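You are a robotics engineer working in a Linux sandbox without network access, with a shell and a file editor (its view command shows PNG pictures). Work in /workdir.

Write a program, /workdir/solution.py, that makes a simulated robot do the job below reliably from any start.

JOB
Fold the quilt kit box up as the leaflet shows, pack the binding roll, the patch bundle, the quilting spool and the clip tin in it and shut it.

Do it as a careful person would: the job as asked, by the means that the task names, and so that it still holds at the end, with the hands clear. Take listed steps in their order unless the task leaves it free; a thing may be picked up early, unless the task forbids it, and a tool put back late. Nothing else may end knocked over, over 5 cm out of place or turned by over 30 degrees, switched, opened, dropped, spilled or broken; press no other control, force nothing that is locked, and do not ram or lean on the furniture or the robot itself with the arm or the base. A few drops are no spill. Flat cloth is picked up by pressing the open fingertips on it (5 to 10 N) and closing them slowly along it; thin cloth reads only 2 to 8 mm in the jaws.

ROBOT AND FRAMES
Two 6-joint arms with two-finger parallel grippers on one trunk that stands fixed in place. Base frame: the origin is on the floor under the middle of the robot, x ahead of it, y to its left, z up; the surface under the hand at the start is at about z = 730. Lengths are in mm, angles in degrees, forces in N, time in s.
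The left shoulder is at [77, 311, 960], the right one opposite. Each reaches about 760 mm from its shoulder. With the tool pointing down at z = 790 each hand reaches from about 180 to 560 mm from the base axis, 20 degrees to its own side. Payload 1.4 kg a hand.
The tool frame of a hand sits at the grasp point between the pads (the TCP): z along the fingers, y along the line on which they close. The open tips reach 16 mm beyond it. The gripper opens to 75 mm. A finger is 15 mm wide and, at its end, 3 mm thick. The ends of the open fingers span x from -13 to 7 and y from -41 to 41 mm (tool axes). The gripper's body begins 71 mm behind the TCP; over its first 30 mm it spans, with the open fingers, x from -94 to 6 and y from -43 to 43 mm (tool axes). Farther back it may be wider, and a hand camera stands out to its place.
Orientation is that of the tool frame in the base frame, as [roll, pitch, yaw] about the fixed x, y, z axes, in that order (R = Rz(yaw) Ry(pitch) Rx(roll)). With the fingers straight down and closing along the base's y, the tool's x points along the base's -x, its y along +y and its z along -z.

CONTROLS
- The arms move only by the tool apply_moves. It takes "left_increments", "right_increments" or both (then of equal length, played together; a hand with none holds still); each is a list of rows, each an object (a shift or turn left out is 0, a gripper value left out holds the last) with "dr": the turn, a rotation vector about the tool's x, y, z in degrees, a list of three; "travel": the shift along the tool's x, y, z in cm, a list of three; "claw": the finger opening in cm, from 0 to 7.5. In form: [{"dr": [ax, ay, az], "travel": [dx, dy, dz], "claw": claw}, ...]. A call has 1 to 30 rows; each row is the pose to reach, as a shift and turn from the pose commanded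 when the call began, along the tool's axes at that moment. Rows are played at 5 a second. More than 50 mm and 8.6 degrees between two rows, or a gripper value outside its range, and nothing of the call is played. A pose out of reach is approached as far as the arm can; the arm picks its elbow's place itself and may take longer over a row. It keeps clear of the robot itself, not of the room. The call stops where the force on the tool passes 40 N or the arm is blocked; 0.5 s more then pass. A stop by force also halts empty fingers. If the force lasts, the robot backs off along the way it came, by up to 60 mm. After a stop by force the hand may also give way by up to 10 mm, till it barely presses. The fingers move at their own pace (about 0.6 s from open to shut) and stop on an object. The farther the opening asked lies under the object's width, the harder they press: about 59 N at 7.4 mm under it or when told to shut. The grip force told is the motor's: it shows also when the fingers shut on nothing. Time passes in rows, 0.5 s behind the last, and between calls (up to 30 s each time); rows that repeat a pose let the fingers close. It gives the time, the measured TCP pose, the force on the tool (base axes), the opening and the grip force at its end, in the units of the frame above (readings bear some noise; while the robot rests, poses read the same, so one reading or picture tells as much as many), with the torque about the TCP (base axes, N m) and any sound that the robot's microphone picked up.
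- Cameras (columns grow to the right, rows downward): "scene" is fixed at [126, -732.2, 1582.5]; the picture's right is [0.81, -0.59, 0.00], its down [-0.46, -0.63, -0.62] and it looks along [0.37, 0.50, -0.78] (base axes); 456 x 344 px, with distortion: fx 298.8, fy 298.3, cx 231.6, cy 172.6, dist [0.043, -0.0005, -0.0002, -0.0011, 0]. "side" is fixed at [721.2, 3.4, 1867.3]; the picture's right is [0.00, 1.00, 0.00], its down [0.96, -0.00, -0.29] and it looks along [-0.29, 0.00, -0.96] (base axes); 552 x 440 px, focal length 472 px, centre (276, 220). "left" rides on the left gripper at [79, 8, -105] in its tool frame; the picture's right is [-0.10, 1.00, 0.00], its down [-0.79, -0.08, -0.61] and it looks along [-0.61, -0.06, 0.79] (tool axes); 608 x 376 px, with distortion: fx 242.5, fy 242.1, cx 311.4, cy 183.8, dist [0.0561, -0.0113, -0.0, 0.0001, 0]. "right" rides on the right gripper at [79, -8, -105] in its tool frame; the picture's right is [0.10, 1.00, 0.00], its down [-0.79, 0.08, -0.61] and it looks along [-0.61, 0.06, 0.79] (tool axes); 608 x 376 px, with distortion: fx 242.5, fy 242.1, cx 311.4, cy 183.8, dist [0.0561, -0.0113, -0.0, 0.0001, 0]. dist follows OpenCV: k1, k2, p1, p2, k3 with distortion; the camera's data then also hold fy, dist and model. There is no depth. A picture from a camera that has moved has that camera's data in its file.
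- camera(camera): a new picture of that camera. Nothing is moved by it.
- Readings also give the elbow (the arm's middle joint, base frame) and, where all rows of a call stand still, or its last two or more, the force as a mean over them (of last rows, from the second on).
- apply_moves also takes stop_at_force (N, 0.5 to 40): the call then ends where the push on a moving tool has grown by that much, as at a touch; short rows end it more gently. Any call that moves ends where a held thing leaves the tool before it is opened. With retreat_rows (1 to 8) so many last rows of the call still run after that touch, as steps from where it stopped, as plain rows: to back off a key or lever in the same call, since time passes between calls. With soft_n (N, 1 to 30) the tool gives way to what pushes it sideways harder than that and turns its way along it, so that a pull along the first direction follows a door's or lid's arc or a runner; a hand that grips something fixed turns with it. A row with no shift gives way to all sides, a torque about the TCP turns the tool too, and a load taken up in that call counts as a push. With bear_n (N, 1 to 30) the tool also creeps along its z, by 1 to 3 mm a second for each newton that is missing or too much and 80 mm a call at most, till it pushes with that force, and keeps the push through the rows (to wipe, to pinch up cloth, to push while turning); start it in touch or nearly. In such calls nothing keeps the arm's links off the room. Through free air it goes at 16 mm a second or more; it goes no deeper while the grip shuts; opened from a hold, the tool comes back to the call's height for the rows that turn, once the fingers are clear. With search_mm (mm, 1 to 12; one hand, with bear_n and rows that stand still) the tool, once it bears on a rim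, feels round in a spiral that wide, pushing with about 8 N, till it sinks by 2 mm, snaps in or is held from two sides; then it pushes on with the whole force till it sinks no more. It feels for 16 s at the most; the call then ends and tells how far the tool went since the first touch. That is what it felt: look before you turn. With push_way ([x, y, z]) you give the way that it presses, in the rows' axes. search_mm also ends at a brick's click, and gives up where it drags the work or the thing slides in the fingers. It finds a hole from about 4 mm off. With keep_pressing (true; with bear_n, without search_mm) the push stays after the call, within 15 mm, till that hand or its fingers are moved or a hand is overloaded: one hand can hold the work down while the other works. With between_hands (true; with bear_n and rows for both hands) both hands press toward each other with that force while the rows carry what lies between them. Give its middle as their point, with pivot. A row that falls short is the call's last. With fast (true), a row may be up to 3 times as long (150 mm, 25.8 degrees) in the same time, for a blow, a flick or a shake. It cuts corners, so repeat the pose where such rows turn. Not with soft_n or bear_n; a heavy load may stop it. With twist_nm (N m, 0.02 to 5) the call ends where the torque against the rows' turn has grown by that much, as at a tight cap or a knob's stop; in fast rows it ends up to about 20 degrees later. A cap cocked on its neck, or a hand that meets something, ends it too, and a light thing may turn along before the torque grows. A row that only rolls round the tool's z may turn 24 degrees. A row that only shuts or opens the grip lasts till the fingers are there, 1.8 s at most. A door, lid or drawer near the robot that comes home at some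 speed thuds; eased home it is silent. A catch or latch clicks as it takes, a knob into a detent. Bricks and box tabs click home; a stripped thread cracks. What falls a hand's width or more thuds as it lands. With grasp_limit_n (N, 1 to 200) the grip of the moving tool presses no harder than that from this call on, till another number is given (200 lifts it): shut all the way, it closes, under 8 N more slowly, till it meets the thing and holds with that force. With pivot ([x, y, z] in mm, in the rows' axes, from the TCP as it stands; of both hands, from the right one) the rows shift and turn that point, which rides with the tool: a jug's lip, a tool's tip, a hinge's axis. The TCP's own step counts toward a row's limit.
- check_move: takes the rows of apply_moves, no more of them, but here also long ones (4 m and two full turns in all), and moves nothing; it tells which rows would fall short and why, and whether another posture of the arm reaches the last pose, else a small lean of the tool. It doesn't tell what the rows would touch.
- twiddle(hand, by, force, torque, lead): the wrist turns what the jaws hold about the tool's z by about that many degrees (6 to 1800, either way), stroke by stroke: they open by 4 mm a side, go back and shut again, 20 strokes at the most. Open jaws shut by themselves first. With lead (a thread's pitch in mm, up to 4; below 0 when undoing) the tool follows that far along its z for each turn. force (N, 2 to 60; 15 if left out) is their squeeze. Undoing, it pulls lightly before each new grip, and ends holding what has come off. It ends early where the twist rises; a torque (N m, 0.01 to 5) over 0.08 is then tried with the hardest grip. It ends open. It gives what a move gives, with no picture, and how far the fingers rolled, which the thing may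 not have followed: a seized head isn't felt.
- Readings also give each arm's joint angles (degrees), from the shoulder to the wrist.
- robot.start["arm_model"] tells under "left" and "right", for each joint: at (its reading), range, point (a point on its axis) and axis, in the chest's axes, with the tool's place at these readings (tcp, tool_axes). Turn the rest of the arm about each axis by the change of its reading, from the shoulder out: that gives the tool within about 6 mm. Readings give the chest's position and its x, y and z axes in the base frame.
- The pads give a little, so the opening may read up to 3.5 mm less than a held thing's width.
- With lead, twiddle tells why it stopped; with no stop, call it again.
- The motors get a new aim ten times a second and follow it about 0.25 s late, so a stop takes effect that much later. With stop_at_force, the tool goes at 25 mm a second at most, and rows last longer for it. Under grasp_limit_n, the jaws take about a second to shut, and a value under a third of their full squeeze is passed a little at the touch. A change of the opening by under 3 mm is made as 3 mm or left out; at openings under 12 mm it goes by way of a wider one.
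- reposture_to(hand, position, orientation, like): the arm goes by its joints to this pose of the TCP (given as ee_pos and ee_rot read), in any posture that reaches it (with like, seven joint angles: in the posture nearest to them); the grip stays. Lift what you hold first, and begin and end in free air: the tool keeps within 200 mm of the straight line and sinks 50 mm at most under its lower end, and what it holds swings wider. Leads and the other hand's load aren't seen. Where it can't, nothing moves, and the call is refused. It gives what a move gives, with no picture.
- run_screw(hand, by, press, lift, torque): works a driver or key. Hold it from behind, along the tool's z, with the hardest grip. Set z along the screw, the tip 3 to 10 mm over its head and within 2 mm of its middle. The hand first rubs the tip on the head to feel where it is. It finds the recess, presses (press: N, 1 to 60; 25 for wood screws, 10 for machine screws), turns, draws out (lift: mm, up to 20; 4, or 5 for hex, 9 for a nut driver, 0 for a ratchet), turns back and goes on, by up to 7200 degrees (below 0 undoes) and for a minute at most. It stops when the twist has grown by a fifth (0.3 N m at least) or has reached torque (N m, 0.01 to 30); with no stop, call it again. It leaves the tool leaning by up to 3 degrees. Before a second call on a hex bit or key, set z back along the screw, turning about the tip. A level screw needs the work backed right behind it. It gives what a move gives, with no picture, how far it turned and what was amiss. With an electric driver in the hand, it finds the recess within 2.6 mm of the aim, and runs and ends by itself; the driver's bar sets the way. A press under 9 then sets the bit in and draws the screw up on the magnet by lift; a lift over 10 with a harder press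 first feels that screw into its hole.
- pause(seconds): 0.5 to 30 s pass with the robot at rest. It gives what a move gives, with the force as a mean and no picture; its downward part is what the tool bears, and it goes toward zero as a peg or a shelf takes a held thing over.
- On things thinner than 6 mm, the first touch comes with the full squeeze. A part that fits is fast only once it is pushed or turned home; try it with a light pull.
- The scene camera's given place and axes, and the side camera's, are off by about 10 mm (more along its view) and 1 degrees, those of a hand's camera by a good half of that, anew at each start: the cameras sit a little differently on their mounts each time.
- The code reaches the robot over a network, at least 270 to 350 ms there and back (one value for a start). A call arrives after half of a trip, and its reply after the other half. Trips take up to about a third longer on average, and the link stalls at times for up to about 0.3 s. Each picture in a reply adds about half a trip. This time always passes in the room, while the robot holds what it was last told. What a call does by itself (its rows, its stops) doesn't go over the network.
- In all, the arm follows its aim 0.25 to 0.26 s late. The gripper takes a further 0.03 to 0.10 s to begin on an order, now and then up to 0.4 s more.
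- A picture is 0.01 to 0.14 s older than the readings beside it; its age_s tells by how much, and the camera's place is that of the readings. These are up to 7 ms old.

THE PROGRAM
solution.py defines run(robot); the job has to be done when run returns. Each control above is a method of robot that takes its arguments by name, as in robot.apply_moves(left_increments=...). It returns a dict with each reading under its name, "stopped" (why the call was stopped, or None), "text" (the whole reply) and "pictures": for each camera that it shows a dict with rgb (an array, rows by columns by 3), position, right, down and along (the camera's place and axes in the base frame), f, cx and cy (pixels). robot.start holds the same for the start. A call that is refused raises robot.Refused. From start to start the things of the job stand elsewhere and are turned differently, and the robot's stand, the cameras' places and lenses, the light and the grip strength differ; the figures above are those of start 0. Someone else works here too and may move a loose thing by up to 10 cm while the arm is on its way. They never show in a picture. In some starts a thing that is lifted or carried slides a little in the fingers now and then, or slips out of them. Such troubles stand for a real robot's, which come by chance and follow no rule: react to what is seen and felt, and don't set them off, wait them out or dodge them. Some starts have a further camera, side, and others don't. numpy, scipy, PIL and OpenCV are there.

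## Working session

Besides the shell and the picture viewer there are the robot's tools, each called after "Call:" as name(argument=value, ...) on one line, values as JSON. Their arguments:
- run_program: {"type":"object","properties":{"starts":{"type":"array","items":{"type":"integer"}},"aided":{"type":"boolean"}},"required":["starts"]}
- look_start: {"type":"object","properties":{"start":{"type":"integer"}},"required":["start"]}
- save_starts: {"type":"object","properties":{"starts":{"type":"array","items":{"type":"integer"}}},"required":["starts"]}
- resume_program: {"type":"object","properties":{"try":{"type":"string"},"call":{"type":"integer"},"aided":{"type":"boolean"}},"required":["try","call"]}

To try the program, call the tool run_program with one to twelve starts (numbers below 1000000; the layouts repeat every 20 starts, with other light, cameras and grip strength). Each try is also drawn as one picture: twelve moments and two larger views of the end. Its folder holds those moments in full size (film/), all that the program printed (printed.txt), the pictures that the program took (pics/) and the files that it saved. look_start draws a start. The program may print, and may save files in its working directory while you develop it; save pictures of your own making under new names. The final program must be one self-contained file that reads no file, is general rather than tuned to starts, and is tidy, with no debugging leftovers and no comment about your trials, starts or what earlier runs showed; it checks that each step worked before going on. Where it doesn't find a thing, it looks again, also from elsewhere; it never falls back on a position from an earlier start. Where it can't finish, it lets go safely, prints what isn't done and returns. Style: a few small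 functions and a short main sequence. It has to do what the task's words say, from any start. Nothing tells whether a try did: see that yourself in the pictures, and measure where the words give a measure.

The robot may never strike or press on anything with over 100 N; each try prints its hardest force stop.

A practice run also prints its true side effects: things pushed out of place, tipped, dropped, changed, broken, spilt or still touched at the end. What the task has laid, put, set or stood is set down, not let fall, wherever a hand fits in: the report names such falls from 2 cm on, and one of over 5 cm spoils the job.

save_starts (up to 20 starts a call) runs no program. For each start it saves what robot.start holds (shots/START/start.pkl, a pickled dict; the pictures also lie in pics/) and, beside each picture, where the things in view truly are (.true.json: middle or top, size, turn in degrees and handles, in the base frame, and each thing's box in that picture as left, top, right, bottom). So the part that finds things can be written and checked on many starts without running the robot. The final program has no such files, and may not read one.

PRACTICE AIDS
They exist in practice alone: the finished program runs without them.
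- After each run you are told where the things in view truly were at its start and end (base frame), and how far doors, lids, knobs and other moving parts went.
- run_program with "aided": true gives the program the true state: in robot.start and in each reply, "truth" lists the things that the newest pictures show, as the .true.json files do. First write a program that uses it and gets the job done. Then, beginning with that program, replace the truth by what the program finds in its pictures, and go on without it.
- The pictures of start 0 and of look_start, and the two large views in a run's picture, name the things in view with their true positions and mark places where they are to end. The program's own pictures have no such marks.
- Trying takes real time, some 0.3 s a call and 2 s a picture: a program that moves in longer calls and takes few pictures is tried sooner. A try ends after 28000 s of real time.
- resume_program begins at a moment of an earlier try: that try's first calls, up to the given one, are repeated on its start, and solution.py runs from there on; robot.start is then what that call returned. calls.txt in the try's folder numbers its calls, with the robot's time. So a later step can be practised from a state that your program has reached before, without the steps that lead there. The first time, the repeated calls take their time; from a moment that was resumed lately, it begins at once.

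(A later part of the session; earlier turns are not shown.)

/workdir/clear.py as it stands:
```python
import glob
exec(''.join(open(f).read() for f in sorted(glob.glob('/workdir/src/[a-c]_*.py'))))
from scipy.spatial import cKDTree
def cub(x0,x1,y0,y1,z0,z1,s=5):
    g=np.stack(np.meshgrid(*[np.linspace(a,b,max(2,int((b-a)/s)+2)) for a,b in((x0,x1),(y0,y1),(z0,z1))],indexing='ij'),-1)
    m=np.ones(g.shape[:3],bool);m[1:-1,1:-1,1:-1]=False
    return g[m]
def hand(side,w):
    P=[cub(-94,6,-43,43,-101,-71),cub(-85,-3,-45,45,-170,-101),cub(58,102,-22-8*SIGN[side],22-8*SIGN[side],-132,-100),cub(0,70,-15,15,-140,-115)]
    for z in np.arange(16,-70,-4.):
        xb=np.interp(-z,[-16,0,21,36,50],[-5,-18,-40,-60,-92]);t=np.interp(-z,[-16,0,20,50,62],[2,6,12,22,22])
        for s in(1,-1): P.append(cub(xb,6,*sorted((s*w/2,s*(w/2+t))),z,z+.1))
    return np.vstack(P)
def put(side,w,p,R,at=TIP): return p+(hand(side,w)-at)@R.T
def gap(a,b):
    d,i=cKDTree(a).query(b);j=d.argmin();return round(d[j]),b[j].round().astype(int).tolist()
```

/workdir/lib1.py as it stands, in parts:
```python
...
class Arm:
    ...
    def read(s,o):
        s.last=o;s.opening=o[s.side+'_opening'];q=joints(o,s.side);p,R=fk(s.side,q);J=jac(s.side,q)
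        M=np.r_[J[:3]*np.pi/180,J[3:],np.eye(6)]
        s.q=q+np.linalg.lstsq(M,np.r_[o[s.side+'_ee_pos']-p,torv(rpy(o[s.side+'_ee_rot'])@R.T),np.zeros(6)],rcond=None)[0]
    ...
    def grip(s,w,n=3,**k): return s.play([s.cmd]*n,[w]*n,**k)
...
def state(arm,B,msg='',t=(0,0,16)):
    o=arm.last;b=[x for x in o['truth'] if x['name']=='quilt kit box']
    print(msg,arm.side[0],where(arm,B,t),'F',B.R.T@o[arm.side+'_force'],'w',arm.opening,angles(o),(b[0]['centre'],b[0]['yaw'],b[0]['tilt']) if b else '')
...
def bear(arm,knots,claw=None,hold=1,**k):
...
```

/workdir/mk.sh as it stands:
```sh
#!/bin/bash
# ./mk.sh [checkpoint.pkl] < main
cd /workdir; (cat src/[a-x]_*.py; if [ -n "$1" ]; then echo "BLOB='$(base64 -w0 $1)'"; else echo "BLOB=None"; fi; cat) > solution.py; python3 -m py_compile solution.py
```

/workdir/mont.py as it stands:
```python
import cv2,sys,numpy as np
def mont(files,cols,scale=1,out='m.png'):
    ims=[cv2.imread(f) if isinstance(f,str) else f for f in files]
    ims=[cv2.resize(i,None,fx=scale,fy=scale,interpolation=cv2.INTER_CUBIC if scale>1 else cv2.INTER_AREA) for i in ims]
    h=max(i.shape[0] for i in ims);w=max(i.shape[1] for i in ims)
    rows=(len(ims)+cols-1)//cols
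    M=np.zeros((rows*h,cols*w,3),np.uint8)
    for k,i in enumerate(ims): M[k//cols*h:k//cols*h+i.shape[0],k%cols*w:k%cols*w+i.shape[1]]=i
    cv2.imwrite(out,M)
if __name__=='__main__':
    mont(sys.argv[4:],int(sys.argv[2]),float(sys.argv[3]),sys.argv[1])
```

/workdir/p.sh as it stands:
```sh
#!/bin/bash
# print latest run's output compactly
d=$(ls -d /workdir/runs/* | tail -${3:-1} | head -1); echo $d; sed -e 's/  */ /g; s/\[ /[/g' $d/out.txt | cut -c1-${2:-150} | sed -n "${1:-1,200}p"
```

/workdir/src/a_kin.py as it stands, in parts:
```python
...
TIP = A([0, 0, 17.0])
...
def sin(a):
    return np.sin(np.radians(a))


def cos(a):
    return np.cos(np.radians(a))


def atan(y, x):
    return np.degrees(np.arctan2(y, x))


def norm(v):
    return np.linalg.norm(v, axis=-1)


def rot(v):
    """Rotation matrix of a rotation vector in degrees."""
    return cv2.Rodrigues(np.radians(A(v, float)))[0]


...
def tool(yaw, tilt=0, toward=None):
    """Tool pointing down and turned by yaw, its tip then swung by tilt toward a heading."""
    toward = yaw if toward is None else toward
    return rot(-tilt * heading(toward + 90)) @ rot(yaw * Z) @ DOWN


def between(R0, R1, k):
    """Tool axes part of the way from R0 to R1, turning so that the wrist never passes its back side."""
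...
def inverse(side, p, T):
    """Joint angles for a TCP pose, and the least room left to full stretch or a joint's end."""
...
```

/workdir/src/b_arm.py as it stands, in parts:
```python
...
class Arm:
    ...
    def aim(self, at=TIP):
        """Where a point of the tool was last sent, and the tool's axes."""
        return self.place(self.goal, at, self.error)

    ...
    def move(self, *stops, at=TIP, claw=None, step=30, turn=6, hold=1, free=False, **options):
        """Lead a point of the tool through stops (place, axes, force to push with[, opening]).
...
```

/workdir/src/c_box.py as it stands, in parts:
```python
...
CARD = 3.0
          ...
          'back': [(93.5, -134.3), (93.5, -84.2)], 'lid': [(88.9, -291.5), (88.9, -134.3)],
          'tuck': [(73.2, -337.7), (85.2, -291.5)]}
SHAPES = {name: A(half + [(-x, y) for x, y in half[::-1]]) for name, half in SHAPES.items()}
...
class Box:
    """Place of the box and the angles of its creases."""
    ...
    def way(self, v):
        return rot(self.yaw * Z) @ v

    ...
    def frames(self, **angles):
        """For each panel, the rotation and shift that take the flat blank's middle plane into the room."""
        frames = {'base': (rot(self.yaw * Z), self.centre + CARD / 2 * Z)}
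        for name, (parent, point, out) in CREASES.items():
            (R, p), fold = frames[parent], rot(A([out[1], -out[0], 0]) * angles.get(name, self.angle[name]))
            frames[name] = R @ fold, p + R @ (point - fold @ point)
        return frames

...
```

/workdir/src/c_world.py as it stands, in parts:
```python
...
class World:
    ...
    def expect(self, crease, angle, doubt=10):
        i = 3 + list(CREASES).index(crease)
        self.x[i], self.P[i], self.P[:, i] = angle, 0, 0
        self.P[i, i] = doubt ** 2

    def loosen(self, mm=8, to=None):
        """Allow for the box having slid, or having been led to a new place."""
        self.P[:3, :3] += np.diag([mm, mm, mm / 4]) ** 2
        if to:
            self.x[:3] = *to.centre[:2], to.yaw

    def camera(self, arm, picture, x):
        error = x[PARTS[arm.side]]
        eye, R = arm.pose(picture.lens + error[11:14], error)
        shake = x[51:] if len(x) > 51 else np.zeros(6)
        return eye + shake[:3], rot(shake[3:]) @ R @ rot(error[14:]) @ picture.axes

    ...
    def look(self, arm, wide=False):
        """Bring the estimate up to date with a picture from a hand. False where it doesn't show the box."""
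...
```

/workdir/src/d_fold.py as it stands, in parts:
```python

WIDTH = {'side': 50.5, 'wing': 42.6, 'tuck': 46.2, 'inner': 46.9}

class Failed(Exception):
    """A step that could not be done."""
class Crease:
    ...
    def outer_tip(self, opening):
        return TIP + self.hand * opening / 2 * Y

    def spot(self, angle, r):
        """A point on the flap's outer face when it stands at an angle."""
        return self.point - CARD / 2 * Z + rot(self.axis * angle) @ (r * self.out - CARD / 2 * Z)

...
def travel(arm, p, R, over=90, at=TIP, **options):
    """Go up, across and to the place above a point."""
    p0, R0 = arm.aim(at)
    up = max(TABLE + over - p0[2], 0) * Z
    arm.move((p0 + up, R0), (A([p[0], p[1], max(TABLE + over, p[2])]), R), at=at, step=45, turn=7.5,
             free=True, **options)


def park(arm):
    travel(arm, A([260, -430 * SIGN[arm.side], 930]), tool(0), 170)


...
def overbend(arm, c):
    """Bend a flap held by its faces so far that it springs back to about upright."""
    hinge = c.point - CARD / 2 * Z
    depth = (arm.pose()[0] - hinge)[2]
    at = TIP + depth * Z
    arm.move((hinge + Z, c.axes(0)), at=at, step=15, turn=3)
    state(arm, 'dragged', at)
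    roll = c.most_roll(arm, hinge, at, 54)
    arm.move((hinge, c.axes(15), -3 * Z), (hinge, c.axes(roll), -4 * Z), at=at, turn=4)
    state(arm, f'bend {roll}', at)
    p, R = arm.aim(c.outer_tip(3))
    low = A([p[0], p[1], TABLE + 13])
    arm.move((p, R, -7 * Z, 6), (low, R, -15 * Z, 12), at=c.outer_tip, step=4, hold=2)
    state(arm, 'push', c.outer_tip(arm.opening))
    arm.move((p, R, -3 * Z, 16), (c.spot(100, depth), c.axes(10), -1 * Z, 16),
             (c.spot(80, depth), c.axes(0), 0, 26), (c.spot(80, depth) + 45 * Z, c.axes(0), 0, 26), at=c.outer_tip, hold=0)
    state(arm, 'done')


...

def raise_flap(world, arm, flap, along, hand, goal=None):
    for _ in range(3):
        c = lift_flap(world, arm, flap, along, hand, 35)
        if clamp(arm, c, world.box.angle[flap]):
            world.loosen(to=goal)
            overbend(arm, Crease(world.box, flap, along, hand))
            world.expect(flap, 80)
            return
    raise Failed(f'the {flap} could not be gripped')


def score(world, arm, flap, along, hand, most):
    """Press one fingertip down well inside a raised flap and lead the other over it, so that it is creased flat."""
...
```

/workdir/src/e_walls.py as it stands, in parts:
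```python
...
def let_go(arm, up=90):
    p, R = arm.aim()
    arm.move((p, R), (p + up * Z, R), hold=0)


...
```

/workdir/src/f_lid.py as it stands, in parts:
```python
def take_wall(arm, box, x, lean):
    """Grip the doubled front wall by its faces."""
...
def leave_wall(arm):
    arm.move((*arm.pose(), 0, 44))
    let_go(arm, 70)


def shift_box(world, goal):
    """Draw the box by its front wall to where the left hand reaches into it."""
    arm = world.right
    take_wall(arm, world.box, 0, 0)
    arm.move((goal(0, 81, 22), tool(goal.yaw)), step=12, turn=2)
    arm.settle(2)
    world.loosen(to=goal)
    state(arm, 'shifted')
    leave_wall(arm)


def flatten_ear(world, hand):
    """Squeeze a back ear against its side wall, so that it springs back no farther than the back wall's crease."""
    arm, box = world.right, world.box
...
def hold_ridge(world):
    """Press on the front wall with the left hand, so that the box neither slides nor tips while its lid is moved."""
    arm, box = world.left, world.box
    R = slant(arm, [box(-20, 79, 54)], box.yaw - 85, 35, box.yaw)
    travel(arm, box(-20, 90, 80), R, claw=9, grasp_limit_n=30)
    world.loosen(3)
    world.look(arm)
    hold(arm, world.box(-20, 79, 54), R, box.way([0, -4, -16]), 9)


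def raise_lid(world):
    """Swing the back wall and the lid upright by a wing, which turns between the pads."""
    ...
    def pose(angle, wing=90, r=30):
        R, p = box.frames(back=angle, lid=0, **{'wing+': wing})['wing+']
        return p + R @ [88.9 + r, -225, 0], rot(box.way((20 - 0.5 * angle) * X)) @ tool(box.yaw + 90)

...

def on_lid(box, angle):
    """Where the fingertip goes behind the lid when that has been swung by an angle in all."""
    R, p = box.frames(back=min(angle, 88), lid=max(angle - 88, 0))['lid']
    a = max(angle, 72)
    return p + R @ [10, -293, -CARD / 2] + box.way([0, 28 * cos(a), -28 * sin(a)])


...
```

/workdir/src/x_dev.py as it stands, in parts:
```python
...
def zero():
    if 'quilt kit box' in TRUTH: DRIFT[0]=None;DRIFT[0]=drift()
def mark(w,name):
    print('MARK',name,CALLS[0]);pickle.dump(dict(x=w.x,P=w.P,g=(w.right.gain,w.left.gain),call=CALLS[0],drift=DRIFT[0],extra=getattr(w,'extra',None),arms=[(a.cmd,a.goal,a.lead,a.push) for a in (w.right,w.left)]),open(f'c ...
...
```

Call:
resume_program(try="076_start16", call=592, aided=true)

```text
start 16: the program ran to its end; ended at 1133 s after 10 calls; force stops 0; side effects: kit box lid is still touched; picture: runs/077_start16/film.png
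truly, at the start (base frame, mm): quilt kit box middle [431.0, -170.0, 731.0], turned 176.0 degrees; binding roll middle [299.0, 189.0, 753.0], turned -90.0 degrees; quilt kit box inside top [431.0, -172.0, 733.0], turned 176.0 degrees; patch bundle middle [423.0, 125.0, 749.0], turned -86.0 degrees; quilting spool middle [326.0, 117.0, 755.0], turned -90.0 degrees; clip tin middle [401.0, 195.0, 747.0], turned -93.0 degrees; quilt kit box right front ear middle [321.0, -52.0, 731.0], turned to -0.0 degrees (shut 90.0, open 0.0); quilt kit box right side middle [313.0, -161.0, 731.0], turned to 0.0 degrees (shut 90.0, open 0.0); parts board middle [361.0, 157.0, 734.0], turned -90.0 degrees; quilt kit box front wall middle [439.0, -61.0, 731.0], turned to -0.0 degrees (shut 90.0, open 0.0); quilt kit box right back ear middle [305.0, -270.0, 731.0], turned to 0.0 degrees (shut 90.0, open 0.0); quilt kit box wall top middle [441.0, -33.0, 731.0], turned to -0.0 degrees (shut 90.0, open 0.0); quilt kit box inner wall middle [444.0, -5.0, 731.0], turned to -0.0 degrees (shut 90.0, open 0.0); quilt kit box back wall middle [423.0, -279.0, 731.0], turned to -0.0 degrees (shut 90.0, open 0.0); quilt kit box right lid wing middle [307.0, -378.0, 731.0], turned to 0.0 degrees (shut 90.0, open 0.0); quilt kit box left front ear middle [558.0, -69.0, 731.0], turned to -0.0 degrees (shut 90.0, open 0.0)
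truly, at the end (base frame, mm): quilt kit box middle [375.0, -134.0, 732.0], turned 179.0 degrees; binding roll middle [299.0, 189.0, 753.0], turned -90.0 degrees; quilt kit box inside top [375.0, -136.0, 733.0], turned 179.0 degrees; patch bundle middle [423.0, 125.0, 749.0], turned -86.0 degrees; quilting spool middle [326.0, 117.0, 755.0], turned -90.0 degrees; clip tin middle [401.0, 195.0, 747.0], turned -93.0 degrees; quilt kit box lid flap middle [377.0, -67.0, 807.0], turned to 97.3 degrees (shut 90.0, open 0.0); quilt kit box lid middle [375.0, -146.0, 804.0], turned to 77.3 degrees (shut 90.0, open 0.0); quilt kit box wall top middle [377.0, -53.0, 782.0], turned to 89.1 degrees (shut 90.0, open 0.0); quilt kit box inner wall middle [377.0, -57.0, 757.0], turned to 90.1 degrees (shut 90.0, open 0.0); quilt kit box front wall middle [377.0, -50.0, 757.0], turned to 89.4 degrees (shut 90.0, open 0.0); quilt kit box left lid wing middle [464.0, -139.0, 787.0], turned to 89.8 degrees (shut 90.0, open 0.0); quilt kit box left side middle [468.0, -136.0, 757.0], turned to 90.6 degrees (shut 90.0, open 0.0); quilt kit box right lid wing middle [286.0, -135.0, 787.0], turned to 88.9 degrees (shut 90.0, open 0.0); quilt kit box right side middle [282.0, -131.0, 757.0], turned to 90.5 degrees (shut 90.0, open 0.0); quilt kit box back wall middle [373.0, -220.0, 757.0], turned to 85.8 degrees (shut 90.0, open 0.0)
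truly, parts that move: quilt kit box right front ear turns from 90 (shut) to 0 (open) degrees: -0 at the start, -0 to -0 on the way, -0 at the end; quilt kit box right side turns from 90 (shut) to 0 (open) degrees: 0 at the start, 0 to 90.5 on the way, 90.5 at the end; quilt kit box front wall turns from 90 (shut) to 0 (open) degrees: -0 at the start, -0 to 90.6 on the way, 89.4 at the end; quilt kit box right back ear turns from 90 (shut) to 0 (open) degrees: 0 at the start, 0 to 91.3 on the way, 91.3 at the end; quilt kit box wall top turns from 90 (shut) to 0 (open) degrees: -0 at the start, -0 to 89.1 on the way, 89.1 at the end; quilt kit box inner wall turns from 90 (shut) to 0 (open) degrees: -0 at the start, -0 to 90.4 on the way, 90.1 at the end; quilt kit box back wall turns from 90 (shut) to 0 (open) degrees: -0 at the start, -0 to 90.8 on the way, 85.8 at the end; quilt kit box right lid wing turns from 90 (shut) to 0 (open) degrees: 0 at the start, 0 to 88.9 on the way, 88.9 at the end
```

```bash
cd /workdir && ./p.sh 1,90 170 | cut -c1-170; python3 - <<'EOF'
import cv2,glob
from mont import mont
mont([cv2.rotate(cv2.imread(f),cv2.ROTATE_180) for f in sorted(glob.glob('runs/077_start16/pics/*left.png'))[-2:]],1,2)
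EOF
```

```text
/workdir/runs/077_start16
593 press r [10.4 42.7 47.7] F [-2. -3. 9.] w 0.0 g 11 front=89 top=89 inner=90 back=90 lid=92 tuck=97 side-=90 wing-=89 side+=91 wing+=90 d [0.5 0.7 0.3] 
[90.5, 92.0, 97.1, 88.9, 89.8] 0
594 press r [10.5 43.2 48. ] F [0. -2. 15.] w 0.0 g 11 d [0.5 0.7 0.3] 
[90.5, 92.0, 97.3, 88.9, 89.8] 0
595 press r [10.5 43.8 48.1] F [-2. -2. 24.] w 0.0 g 11 d [0.5 0.7 0.3] 
[90.6, 92.0, 97.6, 88.9, 89.8] 0
596 press r [7.3 43.2 44.4] F [-1. -0. 28.] w 0.0 g 11 d [0.5 0.7 0.3] 
[90.6, 92.1, 98.1, 88.9, 89.8] 0
597 press r [10.3 44. 47.8] F [-0. -9. 19.] w 0.0 g 11 tuck=99 d [0.5 0.7 0.3] 
598 up r [17.9 45.7 92.3] F [-1. 0. -3.] w 0.0 g 11 back=86 lid=77 tuck=97 d [1.5 2.7 -0.3] 
0
```

View /workdir/m.png

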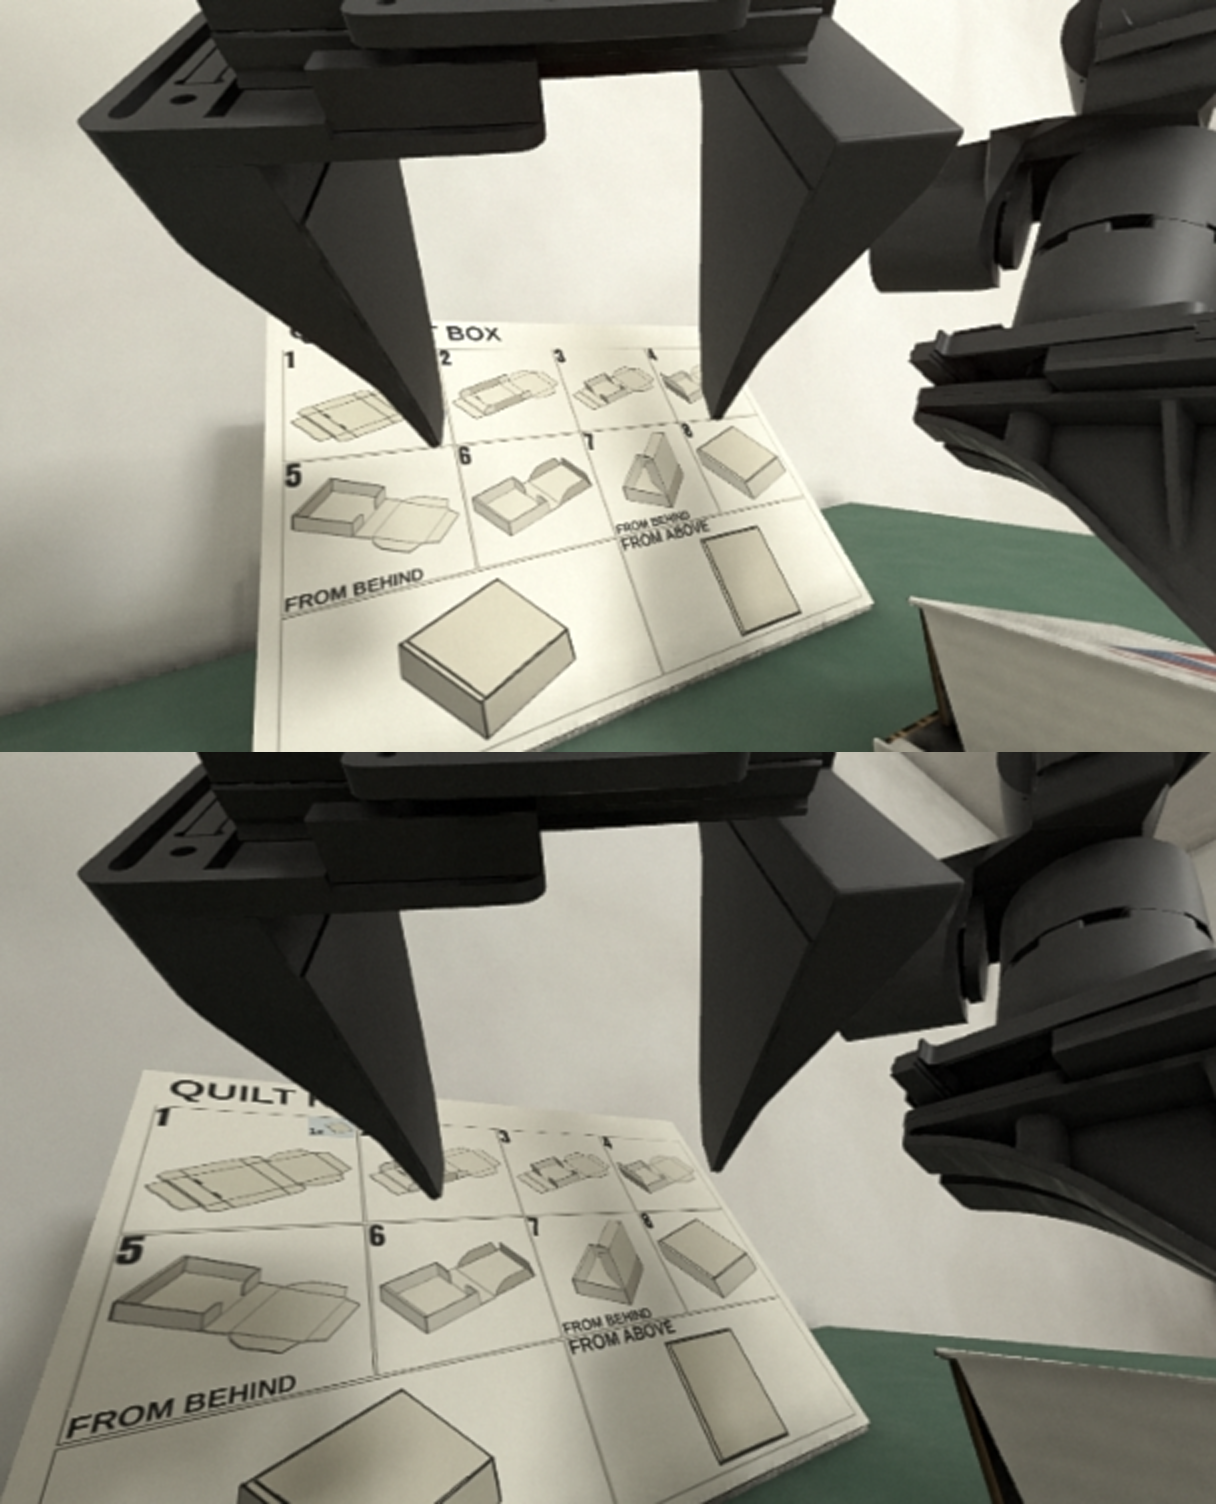

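```bash
cd /workdir && sed -i 's/(73.2, -337.7)/(73.2, -334.5)/' src/c_box.py && sed -i "s/'tuck': 46.2/'tuck': 43/" src/d_fold.py && python3 - <<'EOF'
s=open('src/f_lid.py').read()
s=s.replace("box(-20, 79, 54)","box(40, 79, 54)").replace("box(-20, 90, 80)","box(40, 90, 80)")
a=s.index('def on_lid')
s=s[:a]+'''def on_lid(box, angle, wing=15):
    """Place, axes and opening that put one fingertip behind the lid, swung by an angle, and one on its near wing."""
    R, p = box.frames(back=min(angle, 88), lid=max(angle - 88, 0))['lid']
    across, down, slope = 35.5 + 33 * cos(wing), 1.5 + 33 * sin(wing), max(angle, 100)
    axes = rot(box.way(np.interp(angle, [115, 135], [35, 20]) * X)) @ tool(box.yaw + 90)
    return (p + R @ [-55, -293, -CARD / 2] + box.way([0, 35 * cos(slope), -35 * sin(slope)]),
            rot(R[:, 1] * atan(down, across)) @ axes, np.hypot(across, down))


def lid_finger(opening):
    return TIP - 3 * X - opening / 2 * Y


def push_lid(arm, box, angles, wing=15):
    for angle in angles:
        stop = on_lid(box, angle, wing)
        arm.bear(*stop, at=lid_finger, most=3 if angle < 130 else 7, hold=0)
        state(arm, f'shut {angle:.0f} {stop[0]-box.centre}', lid_finger(arm.opening))
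        if angle > 120 and norm(arm.pose(lid_finger(arm.opening))[0] - stop[0]) > 14:
            raise Failed('the lid is stuck')


def shut_lid(world):
    """Push the lid over from behind, its tuck sliding down a finger of the left hand into the box."""
    arm, box = world.right, world.box
    start = box.angle['back'] + box.angle['lid']
    p, R, opening = on_lid(box, start)
    p -= box.way(25 * Y)
    travel(arm, p, between(R, tool(box.yaw + 90), 0.5), 170, lid_finger(opening), claw=opening, grasp_limit_n=200)
    arm.move((p, R), at=lid_finger, free=True)
    push_lid(arm, box, [*np.arange(start, 116, 12), 122])
    for wing in (40, 60, 80, 98):
        push_lid(arm, box, [124], wing)
    push_lid(arm, box, [128, 132, 136, 141, 146, 150], 98)
    for wing in (70, 40, 15):
        push_lid(arm, box, [151], wing)
    push_lid(arm, box, [155, 159, 163, 167, 171])
    p, R = world.left.aim()
    world.left.move((p, R), (p + box.way([0, 10, 10]), R), (p + box.way([0, 110, 100]), R))
    state(world.left, 'left off')
    push_lid(arm, box, [175, 180])
'''
open('src/f_lid.py','w').write(s)
EOF
cat > t.py <<'EOF'
from clear import *
exec(open('src/f_lid.py').read())
for cx in(350,375):
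  box=Box([cx,-135],0)
  Lh=put('left',9,box(40,79,54),tool(0,35,-85),TIP+4.5*Y)
  for a,wg in((31,15),(60,15),(90,15),(124,15),(124,60),(124,98),(136,98),(150,98),(151,15),(171,15)):
    p,R,w=on_lid(box,a,wg);at=lid_finger(w);Rh=put('right',w,p,R,at)
    Q,o=box.frames(back=min(a,88),lid=max(a-88,0),**{'wing-':wg})['wing-']
    q,room=inverse('right',p-R@at,R)
    print(a,wg,round(w),'wing tip',((p+w*R[:,1]-o)@Q).round(),'gap',gap(Lh,Rh)[0],q.round(),round(room),'minx',Rh[Rh[:,0].argmin()].round())
EOF
python3 t.py
```

```text
31 15 68 wing tip [-115. -280.  -32.] gap 333 [ -39.   21.  121.   64.   66. -128.] -10 minx [ 209. -445.  866.]
60 15 68 wing tip [-118. -266.  -22.] gap 279 [ -26.   -1.  128.   69.   59. -112.] 6 minx [ 203. -375.  948.]
90 15 68 wing tip [-122. -259.   -6.] gap 202 [  2. -19. 135.  56.  56. -78.] 32 minx [ 198. -271.  970.]
124 15 68 wing tip [-123. -258.   -0.] gap 130 [ 29. -17. 140.  36.  70. -51.] 35 minx [ 192. -230. 1042.]
124 60 60 wing tip [-123. -258.   -1.] gap 117 [ 42. -25. 150.  19.  91. -27.] 25 minx [ 147. -192. 1016.]
124 98 46 wing tip [-122. -258.   -2.] gap 95 [ 53. -23. 154.  10. 113. -11.] 21 minx [ 127. -155.  991.]
136 98 46 wing tip [-122. -258.   -2.] gap 65 [ 60. -10. 150.   8. 122. -11.] 25 minx [ 123. -123.  968.]
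150 98 46 wing tip [-122. -258.   -2.] gap 60 [ 65.  -0. 156. -10. 126. -19.] 19 minx [ 113. -123.  924.]
151 15 68 wing tip [-123. -258.   -0.] gap 68 [ 43.  -4. 139.  25.  82. -42.] 36 minx [ 190. -171. 1007.]
171 15 68 wing tip [-123. -258.   -0.] gap 35 [ 46.   4. 143.  13.  82. -43.] 32 minx [187. -84. 993.]
31 15 68 wing tip [-115. -280.  -32.] gap 333 [ -36.   25.  116.   64.   64. -125.] -7 minx [ 234. -445.  866.]
60 15 68 wing tip [-118. -266.  -22.] gap 279 [ -23.    4.  123.   68.   58. -109.] 9 minx [ 228. -375.  948.]
90 15 68 wing tip [-122. -259.   -6.] gap 202 [  2. -12. 131.  54.  56. -78.] 34 minx [ 223. -271.  970.]
124 15 68 wing tip [-123. -258.   -0.] gap 130 [ 26. -12. 136.  36.  69. -54.] 39 minx [ 217. -230. 1042.]
124 60 60 wing tip [-123. -258.   -1.] gap 117 [ 38. -20. 147.  17.  88. -31.] 28 minx [ 172. -192. 1016.]
124 98 46 wing tip [-122. -258.   -2.] gap 95 [ 47. -19. 152.   6. 109. -16.] 23 minx [ 152. -155.  991.]
136 98 46 wing tip [-122. -258.   -2.] gap 65 [ 55.  -7. 148.   4. 119. -16.] 27 minx [ 148. -123.  968.]
150 98 46 wing tip [-122. -258.   -2.] gap 60 [ 60.   2. 154. -14. 123. -24.] 21 minx [ 138. -123.  924.]
151 15 68 wing tip [-123. -258.   -0.] gap 68 [ 40.   0. 135.  26.  80. -46.] 40 minx [ 215. -171. 1007.]
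171 15 68 wing tip [-123. -258.   -0.] gap 35 [ 42.   8. 138.  14.  81. -47.] 37 minx [212. -84. 993.]
```

```bash
cd /workdir && python3 - <<'EOF'
s=open('src/f_lid.py').read()
s=s.replace("""    across, down, slope = 35.5 + 33 * cos(wing), 1.5 + 33 * sin(wing), max(angle, 100)
    axes = rot(box.way(np.interp(angle, [115, 135], [35, 20]) * X)) @ tool(box.yaw + 90)
""","""    across, down = 35.5 + 33 * cos(wing), 1.5 + 33 * sin(wing)
    lean = np.interp(angle, [30, 80, 115, 135], [8, 35, 35, 20])
    slope, axes = max(angle, 135 - lean), rot(box.way(lean * X)) @ tool(box.yaw + 90)
""").replace("between(R, tool(box.yaw + 90), 0.5), 170","R, 190").replace("p -= box.way(25 * Y)","p -= box.way(20 * Y)")
open('src/f_lid.py','w').write(s)
s=open('src/d_fold.py').read()
s=s.replace('''def raise_flap(world, arm, flap, along, hand, goal=None):''','''def raise_flap(world, arm, flap, along, hand, goal=None, springy=False):''')
s=s.replace('''            world.loosen(to=goal)
''','''            world.loosen(to=goal)
            if springy:
                arm.grip(60)
                arm.move((arm.aim()[0] + 50 * Z, arm.aim()[1]))
                world.expect(flap, 48)
                return
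''')
a=s.index("    p, R = arm.aim(c.outer_tip(3))");b=s.index("    state(arm, 'done')")
s=s[:a]+'''    arm.move((c.spot(100, depth), c.axes(10), -1 * Z, 12), (c.spot(80, depth), c.axes(0), 0, 26),
             (c.spot(80, depth) + 45 * Z, c.axes(0), 0, 26), at=c.outer_tip, hold=0)
'''+s[b:]
open('src/d_fold.py','w').write(s)
EOF
python3 t.py | sed -n '1,2p;11,12p'
./mk.sh runs/067_start16/ck_tray.pkl <<'EOF'
def main(w):
    R,L=w.right,w.left
    zero();park(L)
    shift_box(w,Box([375,-135],0))
    travel(R,w.box(-60,-120,190),tool(0),claw=75);w.look(R);mark(w,'shifted')
    raise_flap(w,R,'wing-',0,-1,springy=True);mark(w,'w1')
    raise_flap(w,R,'wing+',0,1);score(w,R,'wing+',0,1,172);mark(w,'w2')
    raise_flap(w,R,'tuck',20,-1);mark(w,'tuck')
    travel(R,w.box(-60,-120,190),tool(0),claw=75);w.loosen();w.look(R);mark(w,'flaps')
    take_wall(L,w.box,-60,15);L.move((*L.aim(),-8*Z))
    flatten_ear(w,-1);flatten_ear(w,1);mark(w,'ears')
    raise_lid(w);mark(w,'lidup')
    leave_wall(L);travel(L,w.box(0,200,130),tool(-30),claw=75)
    travel(R,w.box(-60,-200,260),tool(-20),claw=75);w.loosen();w.look(R);mark(w,'lidup2')
    hold_ridge(w);mark(w,'ridge')
    shut_lid(w);mark(w,'down')
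    let_go(R,60);state(R,'up')
    travel(R,w.box(-30,-60,220),tool(0),claw=75);w.expect('back',88);w.expect('lid',85);w.loosen();w.look(R);state(R,'end')
    for i in range(3): w.robot.pause(seconds=10);print([TRUTH[k]['now'] for k in('back','lid','tuck','wing-','wing+') if k in TRUTH],R.clicks)
EOF
```

```text
31 15 68 wing tip [-114. -296.  -34.] gap 300 [ -25.    8.  132.   50.   85. -110.] 8 minx [ 213. -432.  887.]
60 15 68 wing tip [-116. -271.  -27.] gap 265 [ -19.   -5.  129.   66.   67. -102.] 16 minx [ 206. -362.  945.]
31 15 68 wing tip [-114. -296.  -34.] gap 300 [ -23.   13.  126.   51.   84. -108.] 10 minx [ 238. -432.  887.]
60 15 68 wing tip [-116. -271.  -27.] gap 265 [ -17.   -0.  124.   65.   67. -100.] 18 minx [ 231. -362.  945.]
```

Call:
resume_program(try="067_start16", call=290, aided=true)

```text
start 16: the program crashed; ended at 1083 s after 287 calls; force stops 2, the hardest at 57 N; side effects: kit box roll is still touched; kit box right dust is still touched; picture: runs/078_start16/film.png
truly, at the start (base frame, mm): quilt kit box middle [431.0, -170.0, 731.0], turned 176.0 degrees; binding roll middle [299.0, 189.0, 753.0], turned -90.0 degrees; quilt kit box inside top [431.0, -172.0, 733.0], turned 176.0 degrees; patch bundle middle [423.0, 125.0, 749.0], turned -86.0 degrees; quilting spool middle [326.0, 117.0, 755.0], turned -90.0 degrees; clip tin middle [401.0, 195.0, 747.0], turned -93.0 degrees; quilt kit box right front ear middle [321.0, -52.0, 731.0], turned to -0.0 degrees (shut 90.0, open 0.0); quilt kit box right side middle [313.0, -161.0, 731.0], turned to 0.0 degrees (shut 90.0, open 0.0); parts board middle [361.0, 157.0, 734.0], turned -90.0 degrees; quilt kit box front wall middle [439.0, -61.0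, 731.0], turned to -0.0 degrees (shut 90.0, open 0.0); quilt kit box right back ear middle [305.0, -270.0, 731.0], turned to 0.0 degrees (shut 90.0, open 0.0); quilt kit box wall top middle [441.0, -33.0, 731.0], turned to -0.0 degrees (shut 90.0, open 0.0); quilt kit box inner wall middle [444.0, -5.0, 731.0], turned to -0.0 degrees (shut 90.0, open 0.0); quilt kit box back wall middle [423.0, -279.0, 731.0], turned to -0.0 degrees (shut 90.0, open 0.0); quilt kit box right lid wing middle [307.0, -378.0, 731.0], turned to 0.0 degrees (shut 90.0, open 0.0); quilt kit box left front ear middle [558.0, -69.0, 731.0], turned to -0.0 degrees (shut 90.0, open 0.0)
truly, at the end (base frame, mm): quilt kit box middle [375.0, -120.0, 731.0], turned 178.0 degrees; binding roll middle [299.0, 189.0, 753.0], turned -90.0 degrees; quilt kit box inside top [375.0, -121.0, 733.0], turned 178.0 degrees; patch bundle middle [423.0, 125.0, 749.0], turned -86.0 degrees; quilting spool middle [326.0, 117.0, 755.0], turned -90.0 degrees; clip tin middle [401.0, 195.0, 747.0], turned -93.0 degrees; quilt kit box wall top middle [377.0, -40.0, 782.0], turned to 89.1 degrees (shut 90.0, open 0.0); quilt kit box right lid wing middle [279.0, -133.0, 832.0], turned to 69.6 degrees (shut 90.0, open 0.0); quilt kit box left front ear middle [441.0, -41.0, 756.0], turned to 90.1 degrees (shut 90.0, open 0.0); quilt kit box front wall middle [378.0, -36.0, 757.0], turned to 90.5 degrees (shut 90.0, open 0.0); quilt kit box inner wall middle [377.0, -43.0, 757.0], turned to 90.0 degrees (shut 90.0, open 0.0); quilt kit box lid middle [374.0, -152.0, 842.0], turned to 39.9 degrees (shut 90.0, open 0.0); quilt kit box lid flap middle [376.0, -82.0, 893.0], turned to 74.4 degrees (shut 90.0, open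 0.0); quilt kit box left side middle [468.0, -123.0, 757.0], turned to 91.4 degrees (shut 90.0, open 0.0); quilt kit box right front ear middle [313.0, -37.0, 757.0], turned to 90.1 degrees (shut 90.0, open 0.0); quilt kit box left lid wing middle [463.0, -138.0, 832.0], turned to 89.8 degrees (shut 90.0, open 0.0)
truly, parts that move: quilt kit box right front ear turns from 90 (shut) to 0 (open) degrees: -0 at the start, -71.2 to 162.2 on the way, 90.1 at the end; quilt kit box right side turns from 90 (shut) to 0 (open) degrees: 0 at the start, 0 to 158.8 on the way, 90 at the end; quilt kit box front wall turns from 90 (shut) to 0 (open) degrees: -0 at the start, -0.1 to 91.5 on the way, 90.5 at the end; quilt kit box right back ear turns from 90 (shut) to 0 (open) degrees: 0 at the start, -71.1 to 172 on the way, 93.5 at the end; quilt kit box wall top turns from 90 (shut) to 0 (open) degrees: -0 at the start, -0.2 to 97.3 on the way, 89.1 at the end; quilt kit box inner wall turns from 90 (shut) to 0 (open) degrees: -0 at the start, -0 to 108.3 on the way, 90 at the end; quilt kit box back wall turns from 90 (shut) to 0 (open) degrees: -0 at the start, -0.9 to 31.8 on the way, 31.8 at the end; quilt kit box right lid wing turns from 90 (shut) to 0 (open) degrees: 0 at the start, 0 to 85 on the way, 69.6 at the end
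Traceback (most recent call last):
  File "solution.py", line 1059, in run
    main(w)
    ~~~~^^^
  File "solution.py", line 1077, in main
    shut_lid(w);mark(w,'down')
    ~~~~~~~~^^^
  File "solution.py", line 986, in shut_lid
    push_lid(arm, box, [124], wing)
    ~~~~~~~~^^^^^^^^^^^^^^^^^^^^^^^
  File "solution.py", line 973, in push_lid
    raise Failed('the lid is stuck')
<run_path>.Failed: the lid is stuck
```

```bash
cd /workdir; ./p.sh 1,200 170 | grep -v -E ' (ear|lid [0-9]+|pinch|score 1[0-5].|root) r| look ' | cut -c1-150; tail -3 runs/078*/printed.txt
```

```text
/workdir/runs/078_start16
296 wall r [-0.9 80.7 21.9] F [-0. 1. 2.] w 9.0 g 37 front=90 top=90 inner=90 side-=89 front ear-=90 back ear-=71 side+=89 front ear+=90 back ear+=66 
298 shifted r [0.6 80.5 22.5] F [-7. -6. 0.] w 9.0 g 37 d [3. -0.8 -0.1] 
MARK shifted 302
313 roll 28 r [-93.2 -230.3 5. ] F [-7. -1. 17.] w 37.4 g 9 wing-=33 d [-3.3 -0.5 0.4] 
324 roll 48 r [-90.2 -230.1 5.4] F [-7. -1. 17.] w 38.2 g 14 wing-=53 d [-2.6 -0.4 0.3] 
334 roll 48 r [-90. -230.5 6.6] F [-7. -0. 17.] w 33.5 g 10 wing-=78 d [-3.1 -0.4 0.2] 
340 clamp 38 r [-83.6 -230.5 28.2] F [-6. 2. 2.] w 3.1 g 9 wing-=85 d [3. -0.6 0.9] 
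MARK w1 342
353 roll 19 r [91.1 -231.6 3.2] F [2. -1. 13.] w 17.9 g 0 d [1.9 -2. -0.4] 
365 roll 28 r [87.2 -230.9 2.9] F [4. -1. 14.] w 28.5 g 0 wing+=7 d [-0.5 -1.2 -0.7] 
375 roll 28 r [88.4 -233.1 2.6] F [7. -0. 13.] w 38.6 g 12 wing+=33 d [0.7 -0.6 -0.8] 
385 roll 48 r [88.2 -233.4 3.8] F [3. 1. 18.] w 37.8 g 9 wing+=62 d [0.4 -1.2 -0.7] 
397 roll 48 r [88.6 -236.2 4.4] F [3. -2. 18.] w 31.6 g 11 wing+=86 d [2.5 -2.3 -0.7] 
405 clamp 41 r [89.1 -228.4 23.4] F [9. -2. 0.] w 2.3 g 44 wing+=90 d [-1.9 -2.3 0.3] 
406 dragged r [87.2 -227.5 2.2] F [-5. 2. -0.] w 2.3 g 45 d [-2.9 -2.3 0.1] 
407 bend 54 r [87.9 -227.2 2.4] F [1. -0. 9.] w 2.3 g 45 wing+=144 d [-3.9 -1.3 0.3] 
408 done r [80.8 -233. 63. ] F [-0. -1. -3.] w 26.5 g 0 wing+=76 d [-3.9 -6.3 -1.5] 
421 score 172 r [49.2 -228.2 3.1] F [-3. -0. 20.] w 17.6 g 0 wing+=166 d [-1.6 -0.3 0.3] 
423 scored r [81.7 -232. 80.1] F [-1. 0. -3.] w 74.9 g 0 wing+=92 d [-4.6 -2.3 -0.7] 
MARK w2 423
434 roll 28 r [-16.8 -291.4 3.5] F [1. -1. 16.] w 21.1 g 0 tuck=8 d [1.5 4.2 -0.2] 
446 roll 48 r [-16.2 -292.4 4.6] F [-3. -6. 18.] w 37.8 g 9 tuck=60 d [0.8 1.7 -0.1] 
456 roll 48 r [-19.7 -293. 6.2] F [-3. -5. 19.] w 30.8 g 9 tuck=86 d [0. 0.2 0.2] 
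464 roll 16 r [-20.4 -290.4 1.9] F [4. -3. 13.] w 28.1 g 2 d [-0.6 -2. 0.2] 
473 roll 32 r [-18.3 -288.7 2.8] F [4. -4. 13.] w 20.3 g 0 tuck=84 d [-0.7 -1.3 0.1] 
482 roll 16 r [-19.7 -288.8 2. ] F [3. -3. 14.] w 27.3 g 2 d [-0.2 -1.3 0. ] 
492 roll 32 r [-16.5 -289. 2.4] F [5. -4. 13.] w 19.1 g 0 tuck=84 d [-0.2 -1.2 0.2] 
500 clamp 36 r [-20.2 -286.6 22.5] F [7. -3. -3.] w 2.0 g 59 tuck=88 d [1. 6.8 -0.5] 
501 dragged r [-20.6 -287.6 1.2] F [-1. 1. 2.] w 2.0 g 59 d [1. 6.8 -0.5] 
502 bend 54 r [-19.9 -287.8 1.6] F [-5. -1. 7.] w 2.0 g 59 tuck=143 d [-2. 7.8 0.6] 
503 done r [-15.4 -284.5 64.9] F [0. 0. -2.] w 26.1 g 0 tuck=74 d [-2. 11.8 -0.1] 
MARK tuck 503
MARK flaps 505
510 wall l [-58.7 79.1 23.7] F [-4. 5. 2.] w 9.0 g 38 d [-0.2 -2.7 -0.3] 
MARK ears 530
536 wing r [89.6 -225.4 32.2] F [0. 0. 2.] w 2.7 g 15 d [0.8 -2.7 -0.3] 
REACH right [462.8 -156.5 868.4] [33.9 59.9 47.8 87.7 113.3 -53.7] -0.8891128684637835
550 off r [91.3 -131.8 152.7] F [-0. 0. -2.] w 33.5 g 0 lid=-0 d [-0.2 -3.7 -1.4] 
MARK lidup 550
MARK lidup2 555
slant 35
562 hold l [40.5 77.9 51.8] F [1. 4. 18.] w 9.4 g 0 back=32 d [-0.8 1.5 -0.2] 
MARK ridge 562
565 shut 32 [-63.3 -281.5 81.7] r [-54. -286. 81.7] F [4. -3. 0.] w 67.9 g 0 tuck=94 d [-0.8 0.5 -0.2] 
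566 shut 44 [-62.4 -251.7 114.3] r [-52.8 -258.5 114.7] F [-1. -2. -2.] w 67.9 g 0 tuck=81 d [-0.8 0.5 -0.2] 
567 shut 56 [-61.3 -215.1 141. ] r [-52.5 -228.7 143.8] F [-1. -3. 0.] w 67.9 g 0 tuck=78 d [-0.8 0.5 -0.2] 
568 shut 68 [-60.1 -173.1 160.6] r [-50.1 -184.9 171.4] F [1. -5. 9.] w 67.9 g 0 lid=6 tuck=75 d [-0.8 0.5 -0.2] 
569 shut 80 [-58.8 -127.5 172.2] r [-58.8 -129.9 168.8] F [5. -2. 2.] w 67.9 g 0 d [-0.8 0.5 -0.2] 
570 shut 92 [-57.6 -87.1 175.8] r [-59.1 -84.5 174.6] F [4. -1. 2.] w 67.9 g 0 d [-0.8 0.5 -0.2] 
571 shut 104 [-56.7 -56.4 172.1] r [-55.6 -58.4 171.7] F [5. -2. 3.] w 67.9 g 0 lid=12 d [-0.8 0.5 -0.2] 
572 shut 116 [-56. -32. 163.7] r [-57.7 -34.8 164.1] F [1. -1. 4.] w 67.9 g 0 lid=24 d [-0.8 0.5 -0.2] 
573 shut 122 [-55.6 -20. 157.3] r [-56.5 -21.2 155.5] F [-4. -4. -1.] w 67.9 g 0 lid=31 d [-0.8 0.5 -0.2] 
574 shut 124 [-55.5 -16.4 155. ] r [-55.9 -17.4 154.5] F [4. 0. 3.] w 64.7 g 0 lid=33 d [-0.8 0.5 -0.2] 
575 shut 124 [-55.5 -16.4 155. ] r [-58.7 -17.7 152.1] F [3. 2. 2.] w 58.9 g 0 wing-=55 d [-0.8 0.5 -0.2] 
576 shut 124 [-55.5 -16.4 155. ] r [-62.8 -18.3 149.8] F [-1. -1. 5.] w 53.0 g 1 lid=36 wing-=63 d [-0.8 0.5 -0.2] 
577 shut 124 [-55.5 -16.4 155. ] r [-66.2 -17.4 146.2] F [-2. -1. 4.] w 46.4 g 1 lid=40 wing-=68 d [-0.8 0.5 -0.2] 
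  File "solution.py", line 973, in push_lid
    raise Failed('the lid is stuck')
<run_path>.Failed: the lid is stuck
```

```bash
cd /workdir; grep -E '^(45|46|47|48|49). look' runs/078*/out.txt | sed 's/  */ /g' | cut -c1-170; python3 - <<'EOF'
s=open('src/f_lid.py').read()
s=s.replace("def push_lid(arm, box, angles, wing=15):","def push_lid(arm, box, angles, wing=15, more=0):")
s=s.replace("most=3 if angle < 130 else 7, hold=0)","most=3 if angle < 108 else 8, more=box.way(more * X), hold=0)")
s=s.replace("""[*np.arange(start, 116, 12), 122])
    for wing in (40, 60, 80, 98):
        push_lid(arm, box, [124], wing)
    push_lid(arm, box, [128, 132, 136, 141, 146, 150], 98)
    for wing in (70, 40, 15):
        push_lid(arm, box, [151], wing)""","""np.linspace(start, 107, 7))
    for wing, more in ((40, 0), (55, 1), (70, 1.3), (85, 1.3), (100, 0.5)):
        push_lid(arm, box, [110], wing, more)
    push_lid(arm, box, [116, 122, 128, 134, 140, 146, 150], 100)
    for wing, more in ((85, -2), (60, -2), (15, 0)):
        push_lid(arm, box, [151], wing, more)""")
s=s.replace("{stop[0]-box.centre}","{(stop[0]-box.centre)@rot(box.yaw*Z)}")
open('src/f_lid.py','w').write(s)
s=open('src/x_dev.py').read()
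s=s.replace("        main(w)\n","        main(w)\n    except Failed as e: print('FAILED',e);print('FAILED',e,file=out)\n")
open('src/x_dev.py','w').write(s)
EOF
cat > m_shut.txt <<'EOF'
def main(w):
    R,L=w.right,w.left
    shut_lid(w);mark(w,'down')
    let_go(R,60);state(R,'up')
    travel(R,w.box(-30,-60,220),tool(0),claw=75);w.expect('back',88);w.expect('lid',85);w.loosen();w.look(R);state(R,'end')
    for i in range(3): w.robot.pause(seconds=10);w.robot.camera(camera='right');print([TRUTH[k]['now'] for k in('back','lid','tuck','wing-','wing+') if k in TRUTH],R.clicks)
EOF
./mk.sh runs/078_start16/ck_ridge.pkl < m_shut.txt
```

```text
459 look r 39 0 [ 377.6 -135.8 -1. ] moved [ 0.6 1.2 -0. ] d [-0.6 -0. 0.3] tuck=33(42) back ear-=60(70) wing-=38(45) back ear+=59(66)
467 look r 50 0 [ 376.7 -134.4 -0.9] moved [-0.9 1.3 0.1] d [-0.7 -0.3 0.2] tuck=34(42) back ear-=60(70) wing-=38(45) back ear+=59(66)
476 look r 44 0 [ 376.2 -133.4 -0.8] moved [-0.5 1. 0.1] d [-0.2 -0.3 0.3] tuck=35(44) back ear-=60(70) wing-=38(45) back ear+=59(66)
485 look r 43 0 [ 376.1 -130.6 -0.8] moved [-0.1 2.9 0. ] d [-1.2 -0.2 0.2] tuck=35(44) back ear-=60(70) wing-=38(45) back ear+=59(66)
495 look r 33 0 [ 375.9 -129.5 -0.7] moved [-0.2 1.1 0.1] d [-1. -0.2 0.2] tuck=36(45) back ear-=60(70) wing-=38(45) back ear+=59(66)
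```

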